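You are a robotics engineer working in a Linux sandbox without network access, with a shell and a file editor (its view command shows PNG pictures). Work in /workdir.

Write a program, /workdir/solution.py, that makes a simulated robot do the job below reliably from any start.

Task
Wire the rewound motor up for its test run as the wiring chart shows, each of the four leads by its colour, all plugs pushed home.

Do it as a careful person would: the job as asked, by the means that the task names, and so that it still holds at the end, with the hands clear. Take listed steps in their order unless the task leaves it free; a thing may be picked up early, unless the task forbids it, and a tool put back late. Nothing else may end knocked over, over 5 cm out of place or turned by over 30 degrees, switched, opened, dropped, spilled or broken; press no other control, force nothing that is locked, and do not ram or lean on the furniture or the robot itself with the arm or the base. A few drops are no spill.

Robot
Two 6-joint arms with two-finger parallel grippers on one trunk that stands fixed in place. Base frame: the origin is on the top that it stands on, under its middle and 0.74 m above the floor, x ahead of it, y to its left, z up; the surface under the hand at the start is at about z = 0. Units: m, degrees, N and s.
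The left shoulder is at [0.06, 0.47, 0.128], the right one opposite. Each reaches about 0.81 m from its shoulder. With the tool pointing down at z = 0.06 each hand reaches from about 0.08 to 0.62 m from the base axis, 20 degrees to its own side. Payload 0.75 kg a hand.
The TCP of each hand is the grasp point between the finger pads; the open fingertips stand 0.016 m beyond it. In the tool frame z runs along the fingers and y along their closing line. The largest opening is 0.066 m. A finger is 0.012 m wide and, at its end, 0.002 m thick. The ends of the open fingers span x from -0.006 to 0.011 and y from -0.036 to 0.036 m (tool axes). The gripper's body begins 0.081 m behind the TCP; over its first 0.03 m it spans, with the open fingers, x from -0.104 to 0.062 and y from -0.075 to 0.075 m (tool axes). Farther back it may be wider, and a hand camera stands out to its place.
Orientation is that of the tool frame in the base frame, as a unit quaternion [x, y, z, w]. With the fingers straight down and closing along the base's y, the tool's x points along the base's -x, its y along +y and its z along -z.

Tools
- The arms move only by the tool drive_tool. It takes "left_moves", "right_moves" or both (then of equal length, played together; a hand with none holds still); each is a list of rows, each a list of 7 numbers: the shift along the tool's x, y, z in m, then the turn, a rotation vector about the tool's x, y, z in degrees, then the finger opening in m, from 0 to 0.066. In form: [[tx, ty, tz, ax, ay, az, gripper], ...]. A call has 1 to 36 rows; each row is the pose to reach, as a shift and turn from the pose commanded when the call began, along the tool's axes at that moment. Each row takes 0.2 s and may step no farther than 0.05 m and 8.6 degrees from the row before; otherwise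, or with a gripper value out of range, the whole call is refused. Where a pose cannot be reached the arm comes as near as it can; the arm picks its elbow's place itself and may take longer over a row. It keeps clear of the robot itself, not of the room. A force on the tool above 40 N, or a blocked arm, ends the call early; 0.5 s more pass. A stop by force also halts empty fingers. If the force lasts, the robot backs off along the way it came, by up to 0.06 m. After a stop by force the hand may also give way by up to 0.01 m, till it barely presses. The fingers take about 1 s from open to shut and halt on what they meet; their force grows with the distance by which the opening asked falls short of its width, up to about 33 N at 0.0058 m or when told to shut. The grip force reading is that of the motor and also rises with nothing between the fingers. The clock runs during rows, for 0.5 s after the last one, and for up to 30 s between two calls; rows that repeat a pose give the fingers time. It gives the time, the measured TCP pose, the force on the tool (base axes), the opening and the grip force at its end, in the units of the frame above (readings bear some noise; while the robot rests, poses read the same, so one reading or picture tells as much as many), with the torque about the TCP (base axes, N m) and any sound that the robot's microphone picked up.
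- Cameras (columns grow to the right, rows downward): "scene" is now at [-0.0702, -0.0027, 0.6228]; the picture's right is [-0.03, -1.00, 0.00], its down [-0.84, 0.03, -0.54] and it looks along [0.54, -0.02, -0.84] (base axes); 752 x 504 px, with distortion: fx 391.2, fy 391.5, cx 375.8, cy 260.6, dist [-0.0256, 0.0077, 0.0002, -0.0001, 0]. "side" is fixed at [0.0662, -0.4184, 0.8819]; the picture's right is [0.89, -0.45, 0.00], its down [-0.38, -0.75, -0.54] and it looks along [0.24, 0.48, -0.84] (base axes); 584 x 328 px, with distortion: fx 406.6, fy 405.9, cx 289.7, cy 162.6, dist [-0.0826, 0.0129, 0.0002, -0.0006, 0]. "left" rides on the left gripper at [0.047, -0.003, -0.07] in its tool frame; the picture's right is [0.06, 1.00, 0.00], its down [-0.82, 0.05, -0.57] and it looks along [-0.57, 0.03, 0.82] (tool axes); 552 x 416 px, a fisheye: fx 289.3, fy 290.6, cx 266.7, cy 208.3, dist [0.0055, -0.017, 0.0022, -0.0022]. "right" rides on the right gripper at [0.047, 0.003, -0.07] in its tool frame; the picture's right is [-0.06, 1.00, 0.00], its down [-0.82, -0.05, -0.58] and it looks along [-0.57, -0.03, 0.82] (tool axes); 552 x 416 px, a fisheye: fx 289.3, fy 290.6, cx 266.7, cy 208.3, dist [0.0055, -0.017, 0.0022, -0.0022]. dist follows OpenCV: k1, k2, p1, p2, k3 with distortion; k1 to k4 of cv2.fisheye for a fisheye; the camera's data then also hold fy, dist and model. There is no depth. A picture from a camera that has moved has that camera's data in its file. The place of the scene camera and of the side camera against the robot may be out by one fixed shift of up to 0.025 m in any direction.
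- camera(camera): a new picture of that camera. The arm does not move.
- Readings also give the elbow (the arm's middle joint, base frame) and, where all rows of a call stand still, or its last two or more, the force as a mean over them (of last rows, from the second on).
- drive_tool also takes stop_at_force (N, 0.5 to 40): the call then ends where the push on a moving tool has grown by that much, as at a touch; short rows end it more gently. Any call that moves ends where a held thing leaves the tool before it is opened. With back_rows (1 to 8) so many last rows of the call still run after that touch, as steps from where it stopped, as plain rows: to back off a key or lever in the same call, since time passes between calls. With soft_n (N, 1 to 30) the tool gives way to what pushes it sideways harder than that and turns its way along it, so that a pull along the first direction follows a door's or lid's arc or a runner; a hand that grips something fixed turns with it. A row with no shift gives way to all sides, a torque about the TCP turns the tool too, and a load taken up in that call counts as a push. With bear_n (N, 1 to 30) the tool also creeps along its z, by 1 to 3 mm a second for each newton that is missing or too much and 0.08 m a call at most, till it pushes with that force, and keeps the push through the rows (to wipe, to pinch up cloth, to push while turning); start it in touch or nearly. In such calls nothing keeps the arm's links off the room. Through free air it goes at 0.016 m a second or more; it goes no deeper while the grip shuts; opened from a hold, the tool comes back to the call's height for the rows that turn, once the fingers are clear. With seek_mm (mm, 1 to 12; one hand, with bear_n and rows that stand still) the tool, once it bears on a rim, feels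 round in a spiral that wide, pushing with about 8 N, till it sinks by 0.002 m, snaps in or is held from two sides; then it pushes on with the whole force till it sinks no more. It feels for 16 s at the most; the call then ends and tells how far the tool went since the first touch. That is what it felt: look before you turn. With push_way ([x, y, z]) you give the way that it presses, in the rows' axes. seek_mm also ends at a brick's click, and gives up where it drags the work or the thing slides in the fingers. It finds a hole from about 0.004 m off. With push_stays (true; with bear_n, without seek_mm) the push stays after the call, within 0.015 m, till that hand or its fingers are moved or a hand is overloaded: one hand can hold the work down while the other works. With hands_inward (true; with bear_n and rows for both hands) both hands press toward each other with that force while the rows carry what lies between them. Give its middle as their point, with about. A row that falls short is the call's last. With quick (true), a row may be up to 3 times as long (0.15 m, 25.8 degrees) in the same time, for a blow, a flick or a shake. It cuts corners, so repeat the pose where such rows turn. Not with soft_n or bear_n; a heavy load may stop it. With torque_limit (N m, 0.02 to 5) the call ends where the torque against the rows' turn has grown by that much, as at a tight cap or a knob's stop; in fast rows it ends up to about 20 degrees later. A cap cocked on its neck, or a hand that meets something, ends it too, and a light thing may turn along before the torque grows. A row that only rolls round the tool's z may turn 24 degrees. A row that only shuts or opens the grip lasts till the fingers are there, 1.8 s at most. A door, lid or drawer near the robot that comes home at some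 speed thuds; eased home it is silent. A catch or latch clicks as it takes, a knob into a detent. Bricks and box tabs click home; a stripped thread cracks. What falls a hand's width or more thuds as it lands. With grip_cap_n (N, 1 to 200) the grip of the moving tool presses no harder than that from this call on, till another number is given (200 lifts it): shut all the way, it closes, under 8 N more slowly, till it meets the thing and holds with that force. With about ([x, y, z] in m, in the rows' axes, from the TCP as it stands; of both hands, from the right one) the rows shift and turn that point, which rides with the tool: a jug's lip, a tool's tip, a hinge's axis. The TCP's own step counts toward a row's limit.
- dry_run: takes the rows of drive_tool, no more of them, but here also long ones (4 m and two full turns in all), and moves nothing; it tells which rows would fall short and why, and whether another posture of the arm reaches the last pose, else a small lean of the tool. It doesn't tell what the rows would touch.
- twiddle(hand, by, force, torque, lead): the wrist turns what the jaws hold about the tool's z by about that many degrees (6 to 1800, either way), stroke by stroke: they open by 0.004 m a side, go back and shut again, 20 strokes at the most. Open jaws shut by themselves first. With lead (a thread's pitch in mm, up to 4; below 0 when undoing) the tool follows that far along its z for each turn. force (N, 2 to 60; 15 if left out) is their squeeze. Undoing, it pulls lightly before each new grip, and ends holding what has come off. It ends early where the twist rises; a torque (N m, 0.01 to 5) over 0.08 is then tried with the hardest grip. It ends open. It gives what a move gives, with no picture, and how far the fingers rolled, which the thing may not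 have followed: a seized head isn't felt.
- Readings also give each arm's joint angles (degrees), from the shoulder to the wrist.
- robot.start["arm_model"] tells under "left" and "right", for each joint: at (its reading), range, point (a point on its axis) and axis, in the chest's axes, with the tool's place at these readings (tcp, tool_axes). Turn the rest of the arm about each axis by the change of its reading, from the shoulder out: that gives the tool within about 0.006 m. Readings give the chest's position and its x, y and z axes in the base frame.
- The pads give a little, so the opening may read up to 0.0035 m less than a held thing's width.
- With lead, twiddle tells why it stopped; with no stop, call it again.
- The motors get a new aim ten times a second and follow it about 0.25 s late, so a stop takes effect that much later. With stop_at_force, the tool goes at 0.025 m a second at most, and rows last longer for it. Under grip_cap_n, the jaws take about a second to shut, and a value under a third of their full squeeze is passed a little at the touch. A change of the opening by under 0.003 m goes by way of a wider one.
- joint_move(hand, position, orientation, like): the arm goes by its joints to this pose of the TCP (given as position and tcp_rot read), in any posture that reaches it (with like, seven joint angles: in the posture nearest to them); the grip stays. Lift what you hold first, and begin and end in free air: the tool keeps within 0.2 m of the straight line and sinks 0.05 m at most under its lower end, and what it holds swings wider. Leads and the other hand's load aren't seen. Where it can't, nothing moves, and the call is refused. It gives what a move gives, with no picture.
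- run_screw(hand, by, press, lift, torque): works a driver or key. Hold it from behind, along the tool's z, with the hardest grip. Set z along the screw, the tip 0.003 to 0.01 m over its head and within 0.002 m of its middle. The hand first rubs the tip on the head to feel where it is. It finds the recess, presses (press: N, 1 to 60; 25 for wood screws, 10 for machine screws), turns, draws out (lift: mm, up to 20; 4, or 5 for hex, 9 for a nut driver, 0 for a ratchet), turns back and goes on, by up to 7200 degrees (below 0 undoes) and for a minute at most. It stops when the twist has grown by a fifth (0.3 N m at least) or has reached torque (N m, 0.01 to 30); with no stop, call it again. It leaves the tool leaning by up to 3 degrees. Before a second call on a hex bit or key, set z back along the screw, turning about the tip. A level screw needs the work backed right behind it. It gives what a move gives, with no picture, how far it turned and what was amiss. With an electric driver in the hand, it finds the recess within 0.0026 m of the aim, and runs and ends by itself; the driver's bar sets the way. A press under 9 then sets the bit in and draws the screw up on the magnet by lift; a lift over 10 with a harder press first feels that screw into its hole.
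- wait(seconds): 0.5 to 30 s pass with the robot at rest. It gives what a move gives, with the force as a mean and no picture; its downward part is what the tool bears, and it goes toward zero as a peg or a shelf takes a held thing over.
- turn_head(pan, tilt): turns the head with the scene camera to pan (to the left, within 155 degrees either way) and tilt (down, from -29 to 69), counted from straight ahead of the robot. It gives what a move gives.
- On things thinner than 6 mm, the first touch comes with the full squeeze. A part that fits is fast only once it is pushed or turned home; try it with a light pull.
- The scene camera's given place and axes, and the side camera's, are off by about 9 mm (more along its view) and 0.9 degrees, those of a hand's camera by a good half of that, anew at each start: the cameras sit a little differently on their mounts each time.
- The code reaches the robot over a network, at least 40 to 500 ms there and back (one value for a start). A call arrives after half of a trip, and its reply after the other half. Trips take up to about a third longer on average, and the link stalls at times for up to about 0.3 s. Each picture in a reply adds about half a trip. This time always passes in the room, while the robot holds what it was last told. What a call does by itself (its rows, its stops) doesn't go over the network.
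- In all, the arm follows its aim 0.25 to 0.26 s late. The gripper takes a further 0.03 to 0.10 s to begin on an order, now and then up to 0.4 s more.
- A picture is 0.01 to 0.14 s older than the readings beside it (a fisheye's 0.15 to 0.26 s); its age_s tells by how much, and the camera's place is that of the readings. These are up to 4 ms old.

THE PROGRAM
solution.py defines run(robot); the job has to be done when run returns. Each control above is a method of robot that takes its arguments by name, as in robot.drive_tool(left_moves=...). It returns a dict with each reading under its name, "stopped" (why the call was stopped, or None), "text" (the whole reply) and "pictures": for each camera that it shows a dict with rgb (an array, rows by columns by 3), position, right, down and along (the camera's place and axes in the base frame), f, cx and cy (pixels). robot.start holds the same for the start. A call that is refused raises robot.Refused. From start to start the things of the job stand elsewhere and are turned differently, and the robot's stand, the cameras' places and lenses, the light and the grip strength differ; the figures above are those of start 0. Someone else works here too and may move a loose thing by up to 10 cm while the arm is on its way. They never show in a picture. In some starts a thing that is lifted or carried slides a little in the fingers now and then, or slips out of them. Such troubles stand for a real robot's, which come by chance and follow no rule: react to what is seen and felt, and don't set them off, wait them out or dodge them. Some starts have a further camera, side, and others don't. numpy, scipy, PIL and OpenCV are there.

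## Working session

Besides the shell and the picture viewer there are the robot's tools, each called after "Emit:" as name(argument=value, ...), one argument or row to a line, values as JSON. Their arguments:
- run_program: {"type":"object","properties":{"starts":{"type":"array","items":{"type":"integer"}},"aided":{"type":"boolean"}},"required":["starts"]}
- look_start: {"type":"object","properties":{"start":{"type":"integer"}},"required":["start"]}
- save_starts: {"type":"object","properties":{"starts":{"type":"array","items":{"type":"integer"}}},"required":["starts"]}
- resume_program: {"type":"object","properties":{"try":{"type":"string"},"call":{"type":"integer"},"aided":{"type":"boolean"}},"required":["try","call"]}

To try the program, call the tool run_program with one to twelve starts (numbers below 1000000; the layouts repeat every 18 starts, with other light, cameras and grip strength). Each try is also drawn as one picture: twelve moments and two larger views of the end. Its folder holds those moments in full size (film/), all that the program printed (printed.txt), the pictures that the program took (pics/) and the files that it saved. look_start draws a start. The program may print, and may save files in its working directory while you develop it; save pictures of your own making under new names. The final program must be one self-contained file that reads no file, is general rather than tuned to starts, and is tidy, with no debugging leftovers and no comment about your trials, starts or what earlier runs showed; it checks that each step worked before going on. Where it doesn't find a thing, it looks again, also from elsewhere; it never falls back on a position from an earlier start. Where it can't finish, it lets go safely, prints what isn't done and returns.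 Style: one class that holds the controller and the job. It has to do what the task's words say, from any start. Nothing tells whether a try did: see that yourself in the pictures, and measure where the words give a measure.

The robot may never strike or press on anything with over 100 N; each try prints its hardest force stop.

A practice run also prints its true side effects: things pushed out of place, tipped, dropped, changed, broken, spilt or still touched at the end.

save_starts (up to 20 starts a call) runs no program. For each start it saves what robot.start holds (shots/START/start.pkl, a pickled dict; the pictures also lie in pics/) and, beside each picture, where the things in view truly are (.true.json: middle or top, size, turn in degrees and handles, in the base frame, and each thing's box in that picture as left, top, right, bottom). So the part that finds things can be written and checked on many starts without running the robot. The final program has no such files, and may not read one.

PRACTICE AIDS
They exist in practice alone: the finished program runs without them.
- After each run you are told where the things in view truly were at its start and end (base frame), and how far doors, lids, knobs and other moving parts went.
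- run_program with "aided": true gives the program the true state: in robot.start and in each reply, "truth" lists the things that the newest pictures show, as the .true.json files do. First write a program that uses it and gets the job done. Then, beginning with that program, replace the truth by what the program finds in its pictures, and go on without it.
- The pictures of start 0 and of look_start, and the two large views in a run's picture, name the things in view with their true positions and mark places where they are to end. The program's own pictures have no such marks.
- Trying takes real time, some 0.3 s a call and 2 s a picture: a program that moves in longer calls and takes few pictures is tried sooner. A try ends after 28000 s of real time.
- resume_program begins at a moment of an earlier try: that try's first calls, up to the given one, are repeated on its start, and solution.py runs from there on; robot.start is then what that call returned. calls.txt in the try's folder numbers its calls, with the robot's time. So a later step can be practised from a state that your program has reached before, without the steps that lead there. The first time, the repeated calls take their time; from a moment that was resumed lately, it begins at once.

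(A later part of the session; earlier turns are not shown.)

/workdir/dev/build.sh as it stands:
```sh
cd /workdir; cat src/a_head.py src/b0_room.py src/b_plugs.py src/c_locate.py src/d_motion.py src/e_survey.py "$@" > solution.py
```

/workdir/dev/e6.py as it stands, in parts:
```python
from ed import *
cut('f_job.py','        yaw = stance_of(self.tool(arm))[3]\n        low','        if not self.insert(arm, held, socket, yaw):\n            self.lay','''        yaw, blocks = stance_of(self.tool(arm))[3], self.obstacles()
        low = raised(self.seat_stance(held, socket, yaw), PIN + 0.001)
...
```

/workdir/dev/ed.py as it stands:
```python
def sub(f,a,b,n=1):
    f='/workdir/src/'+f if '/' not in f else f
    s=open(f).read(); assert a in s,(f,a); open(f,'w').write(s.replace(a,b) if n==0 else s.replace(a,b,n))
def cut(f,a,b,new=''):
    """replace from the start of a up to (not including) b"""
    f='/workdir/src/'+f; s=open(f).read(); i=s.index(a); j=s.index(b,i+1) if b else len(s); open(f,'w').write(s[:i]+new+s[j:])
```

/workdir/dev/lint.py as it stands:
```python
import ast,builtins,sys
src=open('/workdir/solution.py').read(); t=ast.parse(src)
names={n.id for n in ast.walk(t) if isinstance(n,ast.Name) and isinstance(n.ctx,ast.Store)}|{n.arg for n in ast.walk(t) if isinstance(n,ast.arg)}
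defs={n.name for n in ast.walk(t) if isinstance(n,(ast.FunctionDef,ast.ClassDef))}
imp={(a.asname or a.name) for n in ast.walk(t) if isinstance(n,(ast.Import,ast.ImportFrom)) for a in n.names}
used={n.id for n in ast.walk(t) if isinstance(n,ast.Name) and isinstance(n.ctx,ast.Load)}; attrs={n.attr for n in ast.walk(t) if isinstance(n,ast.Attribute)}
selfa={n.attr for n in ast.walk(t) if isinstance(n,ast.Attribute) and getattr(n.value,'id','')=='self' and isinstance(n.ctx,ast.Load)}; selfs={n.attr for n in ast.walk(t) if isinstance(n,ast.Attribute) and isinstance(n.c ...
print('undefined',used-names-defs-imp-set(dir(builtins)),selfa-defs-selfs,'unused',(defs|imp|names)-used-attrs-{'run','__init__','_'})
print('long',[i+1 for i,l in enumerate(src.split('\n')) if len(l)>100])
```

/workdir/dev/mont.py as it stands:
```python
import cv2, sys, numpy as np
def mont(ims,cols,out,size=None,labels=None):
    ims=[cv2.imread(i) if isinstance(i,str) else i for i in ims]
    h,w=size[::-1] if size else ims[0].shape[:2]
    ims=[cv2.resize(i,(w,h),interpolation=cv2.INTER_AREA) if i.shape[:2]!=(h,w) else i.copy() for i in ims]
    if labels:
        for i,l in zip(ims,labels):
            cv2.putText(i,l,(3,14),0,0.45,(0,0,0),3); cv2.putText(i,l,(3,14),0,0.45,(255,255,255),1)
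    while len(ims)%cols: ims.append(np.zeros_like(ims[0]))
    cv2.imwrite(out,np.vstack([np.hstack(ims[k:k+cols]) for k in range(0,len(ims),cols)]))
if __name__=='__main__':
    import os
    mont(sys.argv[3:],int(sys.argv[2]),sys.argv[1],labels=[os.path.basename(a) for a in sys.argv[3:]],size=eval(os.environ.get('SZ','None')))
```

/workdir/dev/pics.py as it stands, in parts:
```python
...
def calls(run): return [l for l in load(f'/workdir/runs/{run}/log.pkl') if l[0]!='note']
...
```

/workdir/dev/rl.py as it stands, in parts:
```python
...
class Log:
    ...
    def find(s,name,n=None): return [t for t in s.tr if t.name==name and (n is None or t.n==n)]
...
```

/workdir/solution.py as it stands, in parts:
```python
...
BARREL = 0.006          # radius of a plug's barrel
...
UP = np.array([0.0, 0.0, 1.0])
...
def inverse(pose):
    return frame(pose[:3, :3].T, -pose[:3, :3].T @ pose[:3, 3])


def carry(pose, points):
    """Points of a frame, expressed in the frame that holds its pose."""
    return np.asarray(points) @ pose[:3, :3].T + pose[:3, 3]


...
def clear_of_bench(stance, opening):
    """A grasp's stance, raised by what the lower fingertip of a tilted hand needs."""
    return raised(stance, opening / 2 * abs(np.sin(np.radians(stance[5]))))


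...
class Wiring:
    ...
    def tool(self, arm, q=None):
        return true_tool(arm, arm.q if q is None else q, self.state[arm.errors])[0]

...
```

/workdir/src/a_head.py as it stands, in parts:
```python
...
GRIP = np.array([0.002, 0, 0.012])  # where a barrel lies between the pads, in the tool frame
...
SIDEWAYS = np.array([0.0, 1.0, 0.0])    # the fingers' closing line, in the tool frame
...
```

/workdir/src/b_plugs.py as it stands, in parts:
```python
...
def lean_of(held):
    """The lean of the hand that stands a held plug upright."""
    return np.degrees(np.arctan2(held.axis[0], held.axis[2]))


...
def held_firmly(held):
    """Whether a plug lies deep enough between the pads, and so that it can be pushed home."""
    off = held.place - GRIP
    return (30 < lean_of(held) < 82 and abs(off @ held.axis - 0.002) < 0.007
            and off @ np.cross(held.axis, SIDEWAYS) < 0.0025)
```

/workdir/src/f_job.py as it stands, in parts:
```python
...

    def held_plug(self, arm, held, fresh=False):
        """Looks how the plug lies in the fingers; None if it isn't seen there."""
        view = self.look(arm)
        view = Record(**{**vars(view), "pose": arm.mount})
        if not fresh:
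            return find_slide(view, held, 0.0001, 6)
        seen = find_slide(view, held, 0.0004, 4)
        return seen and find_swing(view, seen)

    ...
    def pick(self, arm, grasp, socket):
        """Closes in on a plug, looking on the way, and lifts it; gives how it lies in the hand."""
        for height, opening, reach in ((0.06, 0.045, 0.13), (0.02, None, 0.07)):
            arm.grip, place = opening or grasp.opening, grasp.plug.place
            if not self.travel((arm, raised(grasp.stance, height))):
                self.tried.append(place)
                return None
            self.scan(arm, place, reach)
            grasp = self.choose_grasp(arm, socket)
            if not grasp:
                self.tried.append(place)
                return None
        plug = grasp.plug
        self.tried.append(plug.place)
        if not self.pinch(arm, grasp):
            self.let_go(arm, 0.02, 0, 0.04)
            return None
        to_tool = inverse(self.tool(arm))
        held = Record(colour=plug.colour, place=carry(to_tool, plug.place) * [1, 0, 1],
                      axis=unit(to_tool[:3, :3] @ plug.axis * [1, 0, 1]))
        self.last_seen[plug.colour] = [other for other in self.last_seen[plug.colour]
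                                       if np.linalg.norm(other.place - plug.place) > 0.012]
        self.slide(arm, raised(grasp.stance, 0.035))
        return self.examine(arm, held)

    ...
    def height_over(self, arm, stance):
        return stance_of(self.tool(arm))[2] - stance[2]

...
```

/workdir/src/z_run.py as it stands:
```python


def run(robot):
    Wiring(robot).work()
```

```bash
cd /workdir/dev; cat > t65.py <<'EOF'
from rl import *
rows=[]
def depth(h): return 1e3*(h.place-GRIP)@np.cross(h.axis,SIDEWAYS)
for run in sum((runs(a) for a in sys.argv[1:]),[]):
    g=Log(run)
    for t in g.find('pinch'):
        hp=[h for h in g.find('held_plug') if 0<h.n-t.n<=3]
        if not t.out or not hp: continue
        h=hp[0]; name=t.args[0]
        f=max(g.calls[n][2][name+'_force'][2] for n in range(t.n-2,t.n+1))
        guess=h.args[1]; out=h.out
        rows.append((depth(guess),f,run[9:],h.n,out and depth(out),out and lean_of(out),out and bool(held_firmly(out)),t.args[1].stance[4:]))
rows.sort(key=lambda r:-r[0])
for r in rows[:16]: print(f"guess {r[0]:.1f} f{r[1]:.0f} {r[2]} {r[3]} ->",r[4] and f"{r[4]:.1f} l{r[5]:.0f} {r[6]}",r[7])
print(len(rows),np.percentile([r[0] for r in rows],[5,25,50,75,95]))
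EOF
timeout 570 python3 t65.py 036 033 024
```

```text
guess 5.0 f16 1802 53 -> 5.0 l58 False [-35.   0.]
guess 3.4 f16 1813 189 -> 3.5 l56 False [-35.   0.]
guess 2.6 f18 1802 33 -> 2.8 l55 False [-35.   0.]
guess 2.3 f22 1802 33 -> 2.6 l56 False [-35.   0.]
guess 2.3 f20 1802 73 -> 1.4 l55 True [-35.   0.]
guess 2.3 f11 1813 209 -> 2.3 l57 True [-35.   0.]
guess 2.1 f17 1802 162 -> 0.7 l55 True [-35.   0.]
guess 2.0 f16 1806 353 -> 1.7 l84 False [ 0. 10.]
guess 1.8 f16 81 33 -> 1.3 l59 True [-30. -10.]
guess 1.5 f7 78 287 -> 1.8 l72 True [-20.  10.]
guess 1.5 f16 78 313 -> 1.8 l70 True [-20.  10.]
guess 1.4 f10 81 161 -> 1.0 l65 True [-25. -10.]
guess 1.4 f12 84 135 -> 1.2 l60 True [-15.   0.]
guess 1.4 f22 1813 192 -> 0.4 l56 True [-35.   0.]
guess 1.3 f8 1806 310 -> 1.7 l66 True [-25.  10.]
guess 1.0 f3 1806 91 -> -0.6 l60 True [-15. -10.]
180 [-1.3 -0.8 -0.3  0.2  1.5]
```

```bash
cd /workdir/dev && python3 - <<'EOF'
from ed import *
sub('f_job.py','''        to_tool = inverse(self.tool(arm))
        held = Record(colour=plug.colour, place=carry(to_tool, plug.place) * [1, 0, 1],
''','''        # Fingertips that meet the bench early show that it lies higher than it seemed to.
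        early = self.height_over(arm, clear_of_bench(grasp.stance, 2 * BARREL)) - 0.001
        to_tool = inverse(self.tool(arm))
        place = carry(to_tool, plug.place + np.clip(early, 0, 0.002) * UP)
        held = Record(colour=plug.colour, place=place * [1, 0, 1],
''')
EOF
cd /workdir; sh dev/build.sh src/f_job.py src/z_run.py; python3 dev/lint.py; python3 -c "import solution"; cp solution.py dev/final_037.py; diff dev/final_025.py solution.py | grep -c "^[<>]"
```

```text
undefined set() set() unused {'tip'}
long []
29
```

Emit:
run_program(
  starts=[2700,2701,2702,2703,2704,2705,2706,2707,2708,2709,2711,2713],
  aided=false,
)

```text
start 2700: the program ran to its end; ended at 662 s after 505 calls; force stops 0; side effects: none; picture: runs/037_start2700/film.png
truly, at the start (base frame, m): red test lead middle [0.355, 0.259, 0.003]; red test plug middle [0.259, 0.293, 0.006], turned -110.0 degrees; red test plug middle [0.244, 0.254, 0.006], turned -110.0 degrees; black test lead middle [0.369, 0.363, 0.003]; black test plug middle [0.269, 0.403, 0.006], turned -101.0 degrees; black test plug middle [0.261, 0.362, 0.006], turned -101.0 degrees; yellow test lead middle [0.385, -0.3, 0.003]; yellow test plug middle [0.277, -0.304, 0.006], turned -77.0 degrees; yellow test plug middle [0.287, -0.345, 0.006], turned -77.0 degrees; blue test lead middle [0.241, -0.175, 0.004]; blue test plug middle [0.169, -0.114, 0.006], turned -66.0 degrees; blue test plug middle [0.186, -0.152, 0.006], turned -66.0 degrees; wiring chart middle [0.613, 0.024, 0.133], turned -92.0 degrees
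truly, at the end (base frame, m): red test lead middle [0.269, 0.162, 0.065]; red test plug middle [0.285, 0.211, 0.052], turned -88.0 degrees; red test plug middle [0.272, 0.048, 0.052], turned -32.0 degrees; black test lead middle [0.316, 0.123, 0.136]; black test plug middle [0.272, 0.084, 0.052], turned -148.0 degrees; black test plug middle [0.285, 0.169, 0.052], turned -100.0 degrees; yellow test lead middle [0.322, -0.047, 0.12]; yellow test plug middle [0.283, -0.109, 0.052], turned -86.0 degrees; yellow test plug middle [0.272, 0.012, 0.052], turned -29.0 degrees; blue test lead middle [0.264, -0.097, 0.058]; blue test plug middle [0.283, -0.151, 0.052], turned -80.0 degrees; blue test plug middle [0.272, -0.024, 0.052], turned -29.0 degrees; slot insulator middle [0.231, 0.556, 0.028], turned 0.0 degrees
All four leads are wired as the chart shows, and all plugs are home.

start 2701: the program ran to its end; ended at 793 s after 529 calls; force stops 0; side effects: none; picture: runs/037_start2701/film.png
truly, at the start (base frame, m): red test lead middle [0.409, 0.214, 0.003]; red test plug middle [0.317, 0.272, 0.006], turned -111.0 degrees; red test plug middle [0.302, 0.233, 0.006], turned -111.0 degrees; black test lead middle [0.285, 0.269, 0.003]; black test plug middle [0.22, 0.246, 0.006], turned -105.0 degrees; black test plug middle [0.209, 0.206, 0.006], turned -105.0 degrees; yellow test lead middle [0.36, -0.39, 0.003]; yellow test plug middle [0.26, -0.35, 0.006], turned -101.0 degrees; yellow test plug middle [0.252, -0.391, 0.006], turned -101.0 degrees; blue test lead middle [0.257, -0.297, 0.003]; blue test plug middle [0.161, -0.246, 0.006], turned -107.0 degrees; blue test plug middle [0.149, -0.287, 0.006], turned -107.0 degrees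; wiring chart middle [0.613, 0.004, 0.133], turned -90.0 degrees; slot insulator middle [0.231, 0.506, 0.028], turned 0.0 degrees
truly, at the end (base frame, m): red test lead middle [0.311, 0.075, 0.105]; red test plug middle [0.285, 0.161, 0.052], turned -101.0 degrees; red test plug middle [0.272, -0.002, 0.052], turned -10.0 degrees; black test lead middle [0.231, 0.088, 0.07]; black test plug middle [0.285, 0.119, 0.052], turned -97.0 degrees; black test plug middle [0.272, 0.034, 0.052], turned 36.0 degrees; yellow test lead middle [0.306, -0.098, 0.136]; yellow test plug middle [0.283, -0.159, 0.052], turned -82.0 degrees; yellow test plug middle [0.272, -0.038, 0.052], turned -26.0 degrees; blue test lead middle [0.301, -0.138, 0.136]; blue test plug middle [0.283, -0.201, 0.052], turned -83.0 degrees; blue test plug middle [0.272, -0.074, 0.052], turned -15.0 degrees; knurled lock nut middle [0.315, 0.53, 0.007], turned -90.0 degrees; black shaft collar middle [0.315, 0.6, 0.01], turned -90.0 degrees; insulator peg board middle [0.23, 0.608, 0.012], turned -90.0 degrees; green index plate middle [0.32, 0.68, 0.005], turned -90.0 degrees
All four leads are wired as the chart shows, and all plugs are home.

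start 2702: the program ran to its end; ended at 511 s after 400 calls; force stops 0; side effects: none; picture: runs/037_start2702/film.png
truly, at the start (base frame, m): red test lead middle [0.229, 0.306, 0.006]; red test plug middle [0.13, 0.261, 0.006], turned -56.0 degrees; red test plug middle [0.154, 0.227, 0.006], turned -56.0 degrees; black test lead middle [0.336, 0.262, 0.003]; black test plug middle [0.239, 0.296, 0.006], turned -111.0 degrees; black test plug middle [0.225, 0.257, 0.006], turned -111.0 degrees; yellow test lead middle [0.371, -0.295, 0.003]; yellow test plug middle [0.263, -0.297, 0.006], turned -78.0 degrees; yellow test plug middle [0.271, -0.338, 0.006], turned -78.0 degrees; blue test lead middle [0.202, -0.086, 0.008]; blue test plug middle [0.122, -0.14, 0.006], turned -55.0 degrees; blue test plug middle [0.146, -0.174, 0.006], turned -55.0 degrees; wiring chart middle [0.609, -0.007, 0.133], turned -89.0 degrees
truly, at the end (base frame, m): red test lead middle [0.283, 0.159, 0.088]; red test plug middle [0.272, 0.048, 0.052], turned -156.0 degrees; red test plug middle [0.285, 0.211, 0.052], turned -98.0 degrees; black test lead middle [0.302, 0.128, 0.142]; black test plug middle [0.285, 0.169, 0.052], turned -97.0 degrees; black test plug middle [0.272, 0.084, 0.052], turned -39.0 degrees; yellow test lead middle [0.3, -0.048, 0.138]; yellow test plug middle [0.283, -0.109, 0.052], turned -83.0 degrees; yellow test plug middle [0.272, 0.012, 0.052], turned -8.0 degrees; blue test lead middle [0.31, -0.075, 0.109]; blue test plug middle [0.283, -0.151, 0.052], turned -82.0 degrees; blue test plug middle [0.272, -0.024, 0.052], turned 36.0 degrees; slot insulator middle [0.231, 0.556, 0.028], turned 0.0 degrees; black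 shaft collar middle [0.315, 0.65, 0.01], turned -90.0 degrees; insulator peg board middle [0.23, 0.658, 0.012], turned -90.0 degrees
All four leads are wired as the chart shows, and all plugs are home.

start 2703: the program ran to its end; ended at 820 s after 582 calls; force stops 0; side effects: none; picture: runs/037_start2703/film.png
truly, at the start (base frame, m): red test lead middle [0.469, 0.285, 0.003]; red test plug middle [0.361, 0.294, 0.006], turned -83.0 degrees; red test plug middle [0.366, 0.252, 0.006], turned -83.0 degrees; black test lead middle [0.384, 0.354, 0.003]; black test plug middle [0.29, 0.407, 0.006], turned -108.0 degrees; black test plug middle [0.277, 0.368, 0.006], turned -108.0 degrees; yellow test lead middle [0.243, -0.226, 0.003]; yellow test plug middle [0.135, -0.214, 0.006], turned -55.0 degrees; yellow test plug middle [0.159, -0.249, 0.006], turned -55.0 degrees; blue test lead middle [0.211, -0.144, 0.003]; blue test plug middle [0.131, -0.091, 0.006], turned -68.0 degrees; blue test plug middle [0.146, -0.13, 0.006], turned -68.0 degrees; wiring chart middle [0.612, -0.001, 0.133], turned -92.0 degrees
truly, at the end (base frame, m): red test lead middle [0.311, 0.129, 0.108]; red test plug middle [0.285, 0.211, 0.052], turned -86.0 degrees; red test plug middle [0.272, 0.048, 0.052], turned -51.0 degrees; black test lead middle [0.311, 0.122, 0.139]; black test plug middle [0.272, 0.084, 0.052], turned -146.0 degrees; black test plug middle [0.285, 0.169, 0.052], turned -99.0 degrees; yellow test lead middle [0.299, -0.043, 0.138]; yellow test plug middle [0.283, -0.109, 0.052], turned -79.0 degrees; yellow test plug middle [0.272, 0.012, 0.052], turned -46.0 degrees; blue test lead middle [0.278, -0.109, 0.079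]; blue test plug middle [0.272, -0.024, 0.052], turned -78.0 degrees; blue test plug middle [0.283, -0.151, 0.052], turned -85.0 degrees; slot insulator middle [0.231, 0.556, 0.028], turned 0.0 degrees; slot insulator middle [0.231, 0.59, 0.028], turned 0.0 degrees; knurled lock nut middle [0.315, 0.58, 0.007], turned -90.0 degrees; slot insulator middle [0.231, 0.624, 0.028], turned 0.0 degrees
All four leads are wired as the chart shows, and all plugs are home.

start 2704: the program ran to its end; ended at 509 s after 358 calls; force stops 0; side effects: none; picture: runs/037_start2704/film.png
truly, at the start (base frame, m): red test lead middle [0.28, 0.311, 0.004]; red test plug middle [0.172, 0.323, 0.006], turned -88.0 degrees; red test plug middle [0.175, 0.282, 0.006], turned -85.0 degrees; black test lead middle [0.347, 0.36, 0.003]; black test plug middle [0.259, 0.432, 0.006], turned -122.0 degrees; black test plug middle [0.255, 0.397, 0.006], turned -127.0 degrees; yellow test lead middle [0.303, -0.319, 0.003]; yellow test plug middle [0.195, -0.33, 0.006], turned -73.0 degrees; yellow test plug middle [0.207, -0.37, 0.006], turned -73.0 degrees; blue test lead middle [0.171, -0.158, 0.003]; blue test plug middle [0.098, -0.096, 0.006], turned -70.0 degrees; blue test plug middle [0.112, -0.135, 0.006], turned -70.0 degrees; wiring chart middle [0.571, -0.007, 0.133], turned -90.0 degrees
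truly, at the end (base frame, m): red test lead middle [0.263, 0.125, 0.098]; red test plug middle [0.235, 0.211, 0.052], turned -88.0 degrees; red test plug middle [0.222, 0.048, 0.052], turned 4.0 degrees; black test lead middle [0.261, 0.123, 0.139]; black test plug middle [0.222, 0.084, 0.052], turned -143.0 degrees; black test plug middle [0.235, 0.169, 0.052], turned -97.0 degrees; yellow test lead middle [0.255, -0.047, 0.135]; yellow test plug middle [0.233, -0.109, 0.052], turned -77.0 degrees; yellow test plug middle [0.222, 0.012, 0.052], turned 3.0 degrees; blue test lead middle [0.212, -0.111, 0.06]; blue test plug middle [0.233, -0.151, 0.052], turned -83.0 degrees; blue test plug middle [0.222, -0.024, 0.052], turned -81.0 degrees; knurled lock nut middle [0.265, 0.58, 0.007], turned -90.0 degrees; black shaft collar middle [0.265, 0.65, 0.01], turned -90.0 degrees; insulator peg board middle [0.18, 0.658, 0.012], turned -90.0 degrees; slot insulator middle [0.181, 0.692, 0.028], turned 0.0 degrees
All four leads are wired as the chart shows, and all plugs are home.

start 2705: the program ran to its end; ended at 513 s after 380 calls; force stops 0; side effects: none; picture: runs/037_start2705/film.png
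truly, at the start (base frame, m): red test lead middle [0.281, 0.315, 0.003]; red test plug middle [0.173, 0.325, 0.006], turned -84.0 degrees; red test plug middle [0.177, 0.283, 0.006], turned -84.0 degrees; black test lead middle [0.327, 0.423, 0.003]; black test plug middle [0.218, 0.424, 0.006], turned -80.0 degrees; black test plug middle [0.226, 0.383, 0.006], turned -80.0 degrees; yellow test lead middle [0.402, -0.435, 0.003]; yellow test plug middle [0.328, -0.356, 0.006], turned -126.0 degrees; yellow test plug middle [0.303, -0.389, 0.006], turned -126.0 degrees; blue test lead middle [0.334, -0.204, 0.003]; blue test plug middle [0.224, -0.198, 0.006], turned -74.0 degrees; blue test plug middle [0.236, -0.238, 0.006], turned -74.0 degrees; wiring chart middle [0.614, -0.029, 0.133], turned -90.0 degrees
truly, at the end (base frame, m): red test lead middle [0.312, 0.126, 0.117]; red test plug middle [0.272, 0.048, 0.052], turned -160.0 degrees; red test plug middle [0.285, 0.211, 0.052], turned -96.0 degrees; black test lead middle [0.309, 0.123, 0.141]; black test plug middle [0.272, 0.084, 0.052], turned -140.0 degrees; black test plug middle [0.285, 0.169, 0.052], turned -93.0 degrees; yellow test lead middle [0.306, -0.047, 0.135]; yellow test plug middle [0.283, -0.109, 0.052], turned -81.0 degrees; yellow test plug middle [0.272, 0.012, 0.052], turned -2.0 degrees; blue test lead middle [0.309, -0.084, 0.131]; blue test plug middle [0.283, -0.151, 0.052], turned -91.0 degrees; blue test plug middle [0.272, -0.024, 0.052], turned -46.0 degrees; slot insulator middle [0.231, 0.556, 0.028], turned 0.0 degrees; knurled lock nut middle [0.315, 0.58, 0.007], turned -90.0 degrees; black shaft collar middle [0.315, 0.65, 0.01], turned -90.0 degrees; insulator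 peg board middle [0.23, 0.658, 0.012], turned -90.0 degrees
All four leads are wired as the chart shows, and all plugs are home.

start 2706: the program ran to its end; ended at 527 s after 406 calls; force stops 0; side effects: none; picture: runs/037_start2706/film.png
truly, at the start (base frame, m): red test lead middle [0.413, 0.247, 0.003]; red test plug middle [0.334, 0.319, 0.006], turned -126.0 degrees; red test plug middle [0.31, 0.285, 0.006], turned -126.0 degrees; black test lead middle [0.347, 0.415, 0.003]; black test plug middle [0.24, 0.427, 0.006], turned -85.0 degrees; black test plug middle [0.243, 0.386, 0.006], turned -85.0 degrees; yellow test lead middle [0.469, -0.358, 0.003]; yellow test plug middle [0.369, -0.317, 0.006], turned -101.0 degrees; yellow test plug middle [0.361, -0.358, 0.006], turned -101.0 degrees; blue test lead middle [0.297, -0.239, 0.003]; blue test plug middle [0.221, -0.162, 0.006], turned -124.0 degrees; blue test plug middle [0.197, -0.197, 0.006], turned -124.0 degrees; wiring chart middle [0.613, 0.024, 0.133], turned -89.0 degrees
truly, at the end (base frame, m): red test lead middle [0.31, 0.129, 0.108]; red test plug middle [0.285, 0.211, 0.052], turned -95.0 degrees; red test plug middle [0.272, 0.048, 0.052], turned -43.0 degrees; black test lead middle [0.309, 0.123, 0.141]; black test plug middle [0.272, 0.084, 0.052], turned -148.0 degrees; black test plug middle [0.285, 0.169, 0.052], turned -97.0 degrees; yellow test lead middle [0.309, -0.047, 0.134]; yellow test plug middle [0.283, -0.109, 0.052], turned -85.0 degrees; yellow test plug middle [0.272, 0.012, 0.052], turned -19.0 degrees; blue test lead middle [0.311, -0.086, 0.12]; blue test plug middle [0.272, -0.024, 0.052], turned -140.0 degrees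; blue test plug middle [0.283, -0.151, 0.052], turned -92.0 degrees; slot insulator middle [0.231, 0.556, 0.028], turned 0.0 degrees; slot insulator middle [0.231, 0.59, 0.028], turned 0.0 degrees; knurled lock nut middle [0.315, 0.58, 0.007], turned -90.0 degrees; slot insulator middle [0.231, 0.624, 0.028], turned 0.0 degrees
All four leads are wired as the chart shows, and all plugs are home.

start 2707: the program ran to its end; ended at 883 s after 660 calls; force stops 0; side effects: none; picture: runs/037_start2707/film.png
truly, at the start (base frame, m): red test lead middle [0.224, 0.237, 0.004]; red test plug middle [0.156, 0.228, 0.006], turned -118.0 degrees; red test plug middle [0.136, 0.191, 0.006], turned -118.0 degrees; black test lead middle [0.314, 0.31, 0.003]; black test plug middle [0.208, 0.288, 0.006], turned -67.0 degrees; black test plug middle [0.225, 0.249, 0.006], turned -67.0 degrees; yellow test lead middle [0.438, -0.281, 0.003]; yellow test plug middle [0.341, -0.331, 0.006], turned -52.0 degrees; yellow test plug middle [0.367, -0.364, 0.006], turned -52.0 degrees; blue test lead middle [0.382, -0.225, 0.003]; blue test plug middle [0.286, -0.227, 0.006], turned -56.0 degrees; blue test plug middle [0.309, -0.262, 0.006], turned -56.0 degrees; wiring chart middle [0.613, -0.027, 0.133], turned -90.0 degrees
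truly, at the end (base frame, m): red test lead middle [0.259, 0.151, 0.066]; red test plug middle [0.285, 0.211, 0.052], turned -101.0 degrees; red test plug middle [0.272, 0.048, 0.052], turned -83.0 degrees; black test lead middle [0.302, 0.172, 0.09]; black test plug middle [0.285, 0.169, 0.052], turned -89.0 degrees; black test plug middle [0.272, 0.084, 0.052], turned 2.0 degrees; yellow test lead middle [0.305, -0.048, 0.136]; yellow test plug middle [0.283, -0.109, 0.052], turned -86.0 degrees; yellow test plug middle [0.272, 0.012, 0.052], turned -13.0 degrees; blue test lead middle [0.271, -0.055, 0.106]; blue test plug middle [0.272, -0.024, 0.052], turned -174.0 degrees; blue test plug middle [0.283, -0.151, 0.052], turned -79.0 degrees; insulator peg board middle [0.23, 0.658, 0.012], turned -90.0 degrees
All four leads are wired as the chart shows, and all plugs are home.

start 2708: the program ran to its end; ended at 644 s after 418 calls; force stops 0; side effects: none; picture: runs/037_start2708/film.png
truly, at the start (base frame, m): red test lead middle [0.418, 0.331, 0.003]; red test plug middle [0.311, 0.317, 0.006], turned -71.0 degrees; red test plug middle [0.323, 0.277, 0.006], turned -72.0 degrees; black test lead middle [0.278, 0.313, 0.003]; black test plug middle [0.172, 0.331, 0.006], turned -88.0 degrees; black test plug middle [0.173, 0.289, 0.006], turned -88.0 degrees; yellow test lead middle [0.399, -0.353, 0.003]; yellow test plug middle [0.302, -0.305, 0.006], turned -106.0 degrees; yellow test plug middle [0.29, -0.345, 0.006], turned -106.0 degrees; blue test lead middle [0.223, -0.263, 0.003]; blue test plug middle [0.146, -0.187, 0.006], turned -123.0 degrees; blue test plug middle [0.123, -0.222, 0.006], turned -123.0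 degrees; wiring chart middle [0.562, 0.015, 0.133], turned -89.0 degrees
truly, at the end (base frame, m): red test lead middle [0.264, 0.126, 0.1]; red test plug middle [0.235, 0.211, 0.052], turned -98.0 degrees; red test plug middle [0.222, 0.048, 0.052], turned -30.0 degrees; black test lead middle [0.271, 0.127, 0.127]; black test plug middle [0.235, 0.169, 0.052], turned -94.0 degrees; black test plug middle [0.222, 0.084, 0.052], turned -51.0 degrees; yellow test lead middle [0.272, -0.043, 0.116]; yellow test plug middle [0.233, -0.109, 0.052], turned -85.0 degrees; yellow test plug middle [0.222, 0.012, 0.052], turned -12.0 degrees; blue test lead middle [0.265, -0.085, 0.109]; blue test plug middle [0.222, -0.024, 0.052], turned -143.0 degrees; blue test plug middle [0.233, -0.151, 0.052], turned -85.0 degrees; insulator peg board middle [0.18, 0.658, 0.012], turned -90.0 degrees; wiring chart middle [0.562, 0.015, 0.133], turned -89.0 degrees
All four leads are wired as the chart shows, and all plugs are home.

start 2709: the program ran to its end; ended at 823 s after 452 calls; force stops 0; side effects: none; picture: runs/037_start2709/film.png
truly, at the start (base frame, m): red test lead middle [0.425, 0.264, 0.003]; red test plug middle [0.324, 0.302, 0.006], turned -99.0 degrees; red test plug middle [0.317, 0.261, 0.006], turned -99.0 degrees; black test lead middle [0.276, 0.327, 0.003]; black test plug middle [0.185, 0.359, 0.006], turned -118.0 degrees; black test plug middle [0.165, 0.322, 0.006], turned -118.0 degrees; yellow test lead middle [0.459, -0.4, 0.003]; yellow test plug middle [0.384, -0.322, 0.006], turned -125.0 degrees; yellow test plug middle [0.36, -0.356, 0.006], turned -125.0 degrees; blue test lead middle [0.289, -0.201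, 0.003]; blue test plug middle [0.179, -0.19, 0.006], turned -72.0 degrees; blue test plug middle [0.192, -0.23, 0.006], turned -72.0 degrees; wiring chart middle [0.609, 0.036, 0.133], turned -90.0 degrees
truly, at the end (base frame, m): red test lead middle [0.315, 0.128, 0.095]; red test plug middle [0.285, 0.211, 0.052], turned -90.0 degrees; red test plug middle [0.272, 0.048, 0.052], turned 16.0 degrees; black test lead middle [0.285, 0.116, 0.148]; black test plug middle [0.272, 0.084, 0.052], turned -112.0 degrees; black test plug middle [0.285, 0.169, 0.052], turned -96.0 degrees; yellow test lead middle [0.307, -0.047, 0.134]; yellow test plug middle [0.283, -0.109, 0.052], turned -84.0 degrees; yellow test plug middle [0.272, 0.012, 0.052], turned -10.0 degrees; blue test lead middle [0.263, -0.118, 0.063]; blue test plug middle [0.283, -0.151, 0.052], turned -84.0 degrees; blue test plug middle [0.272, -0.024, 0.052], turned -72.0 degrees; slot insulator middle [0.231, 0.556, 0.028], turned 0.0 degrees; slot insulator middle [0.231, 0.59, 0.028], turned 0.0 degrees; knurled lock nut middle [0.315, 0.58, 0.007], turned -90.0 degrees; slot insulator middle [0.231, 0.624, 0.028], turned 0.0 degrees
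All four leads are wired as the chart shows, and all plugs are home.

start 2711: the program ran to its end; ended at 543 s after 414 calls; force stops 0; side effects: none; picture: runs/037_start2711/film.png
truly, at the start (base frame, m): red test lead middle [0.232, 0.129, 0.003]; red test plug middle [0.166, 0.1, 0.006], turned -101.0 degrees; red test plug middle [0.158, 0.059, 0.006], turned -101.0 degrees; black test lead middle [0.283, 0.3, 0.003]; black test plug middle [0.176, 0.287, 0.006], turned -72.0 degrees; black test plug middle [0.188, 0.247, 0.006], turned -72.0 degrees; yellow test lead middle [0.484, -0.398, 0.003]; yellow test plug middle [0.376, -0.391, 0.006], turned -82.0 degrees; yellow test plug middle [0.382, -0.433, 0.006], turned -82.0 degrees; blue test lead middle [0.237, -0.334, 0.003]; blue test plug middle [0.147, -0.274, 0.006], turned -112.0 degrees; blue test plug middle [0.131, -0.313, 0.006], turned -112.0 degrees; wiring chart middle [0.611, 0.046, 0.133], turned -88.0 degrees; slot insulator middle [0.231, 0.456, 0.028], turned 0.0 degrees; knurled lock nut middle [0.315, 0.48, 0.007], turned -90.0 degrees
truly, at the end (base frame, m): red test lead middle [0.266, 0.055, 0.07]; red test plug middle [0.285, 0.111, 0.052], turned -96.0 degrees; red test plug middle [0.272, -0.052, 0.052], turned -89.0 degrees; black test lead middle [0.305, 0.023, 0.143]; black test plug middle [0.272, -0.016, 0.052], turned -166.0 degrees; black test plug middle [0.285, 0.069, 0.052], turned -98.0 degrees; yellow test lead middle [0.307, -0.147, 0.135]; yellow test plug middle [0.283, -0.209, 0.052], turned -77.0 degrees; yellow test plug middle [0.272, -0.088, 0.052], turned -21.0 degrees; blue test lead middle [0.303, -0.188, 0.136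]; blue test plug middle [0.283, -0.251, 0.052], turned -83.0 degrees; blue test plug middle [0.272, -0.124, 0.052], turned -17.0 degrees; slot insulator middle [0.231, 0.558, 0.028], turned 0.0 degrees; black shaft collar middle [0.315, 0.55, 0.01], turned -90.0 degrees; insulator peg board middle [0.23, 0.558, 0.012], turned -90.0 degrees; slot insulator middle [0.231, 0.592, 0.028], turned 0.0 degrees
All four leads are wired as the chart shows, and all plugs are home.

start 2713: the program ran to its end; ended at 546 s after 373 calls; force stops 0; side effects: none; picture: runs/037_start2713/film.png
truly, at the start (base frame, m): red test lead middle [0.218, 0.265, 0.003]; red test plug middle [0.11, 0.265, 0.006], turned -80.0 degrees; red test plug middle [0.117, 0.224, 0.006], turned -74.0 degrees; black test lead middle [0.283, 0.353, 0.003]; black test plug middle [0.176, 0.364, 0.006], turned -85.0 degrees; black test plug middle [0.179, 0.323, 0.006], turned -85.0 degrees; yellow test lead middle [0.287, -0.385, 0.003]; yellow test plug middle [0.205, -0.314, 0.006], turned -120.0 degrees; yellow test plug middle [0.184, -0.35, 0.006], turned -120.0 degrees; blue test lead middle [0.319, -0.226, 0.003]; blue test plug middle [0.211, -0.22, 0.006], turned -82.0 degrees; blue test plug middle [0.217, -0.262, 0.006], turned -82.0 degrees; wiring chart middle [0.565, -0.007, 0.133], turned -91.0 degrees
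truly, at the end (base frame, m): red test lead middle [0.261, 0.126, 0.118]; red test plug middle [0.222, 0.048, 0.052], turned -161.0 degrees; red test plug middle [0.235, 0.211, 0.052], turned -99.0 degrees; black test lead middle [0.258, 0.124, 0.142]; black test plug middle [0.222, 0.084, 0.052], turned -147.0 degrees; black test plug middle [0.235, 0.169, 0.052], turned -94.0 degrees; yellow test lead middle [0.26, -0.047, 0.132]; yellow test plug middle [0.233, -0.109, 0.052], turned -81.0 degrees; yellow test plug middle [0.222, 0.012, 0.052], turned -10.0 degrees; blue test lead middle [0.265, -0.085, 0.116]; blue test plug middle [0.222, -0.024, 0.052], turned -171.0 degrees; blue test plug middle [0.233, -0.151, 0.052], turned -81.0 degrees; slot insulator middle [0.181, 0.556, 0.028], turned 0.0 degrees; insulator peg board middle [0.18, 0.658, 0.012], turned -90.0 degrees; wiring chart middle [0.565, -0.007, 0.133], turned -91.0 degrees
All four leads are wired as the chart shows, and all plugs are home.
```

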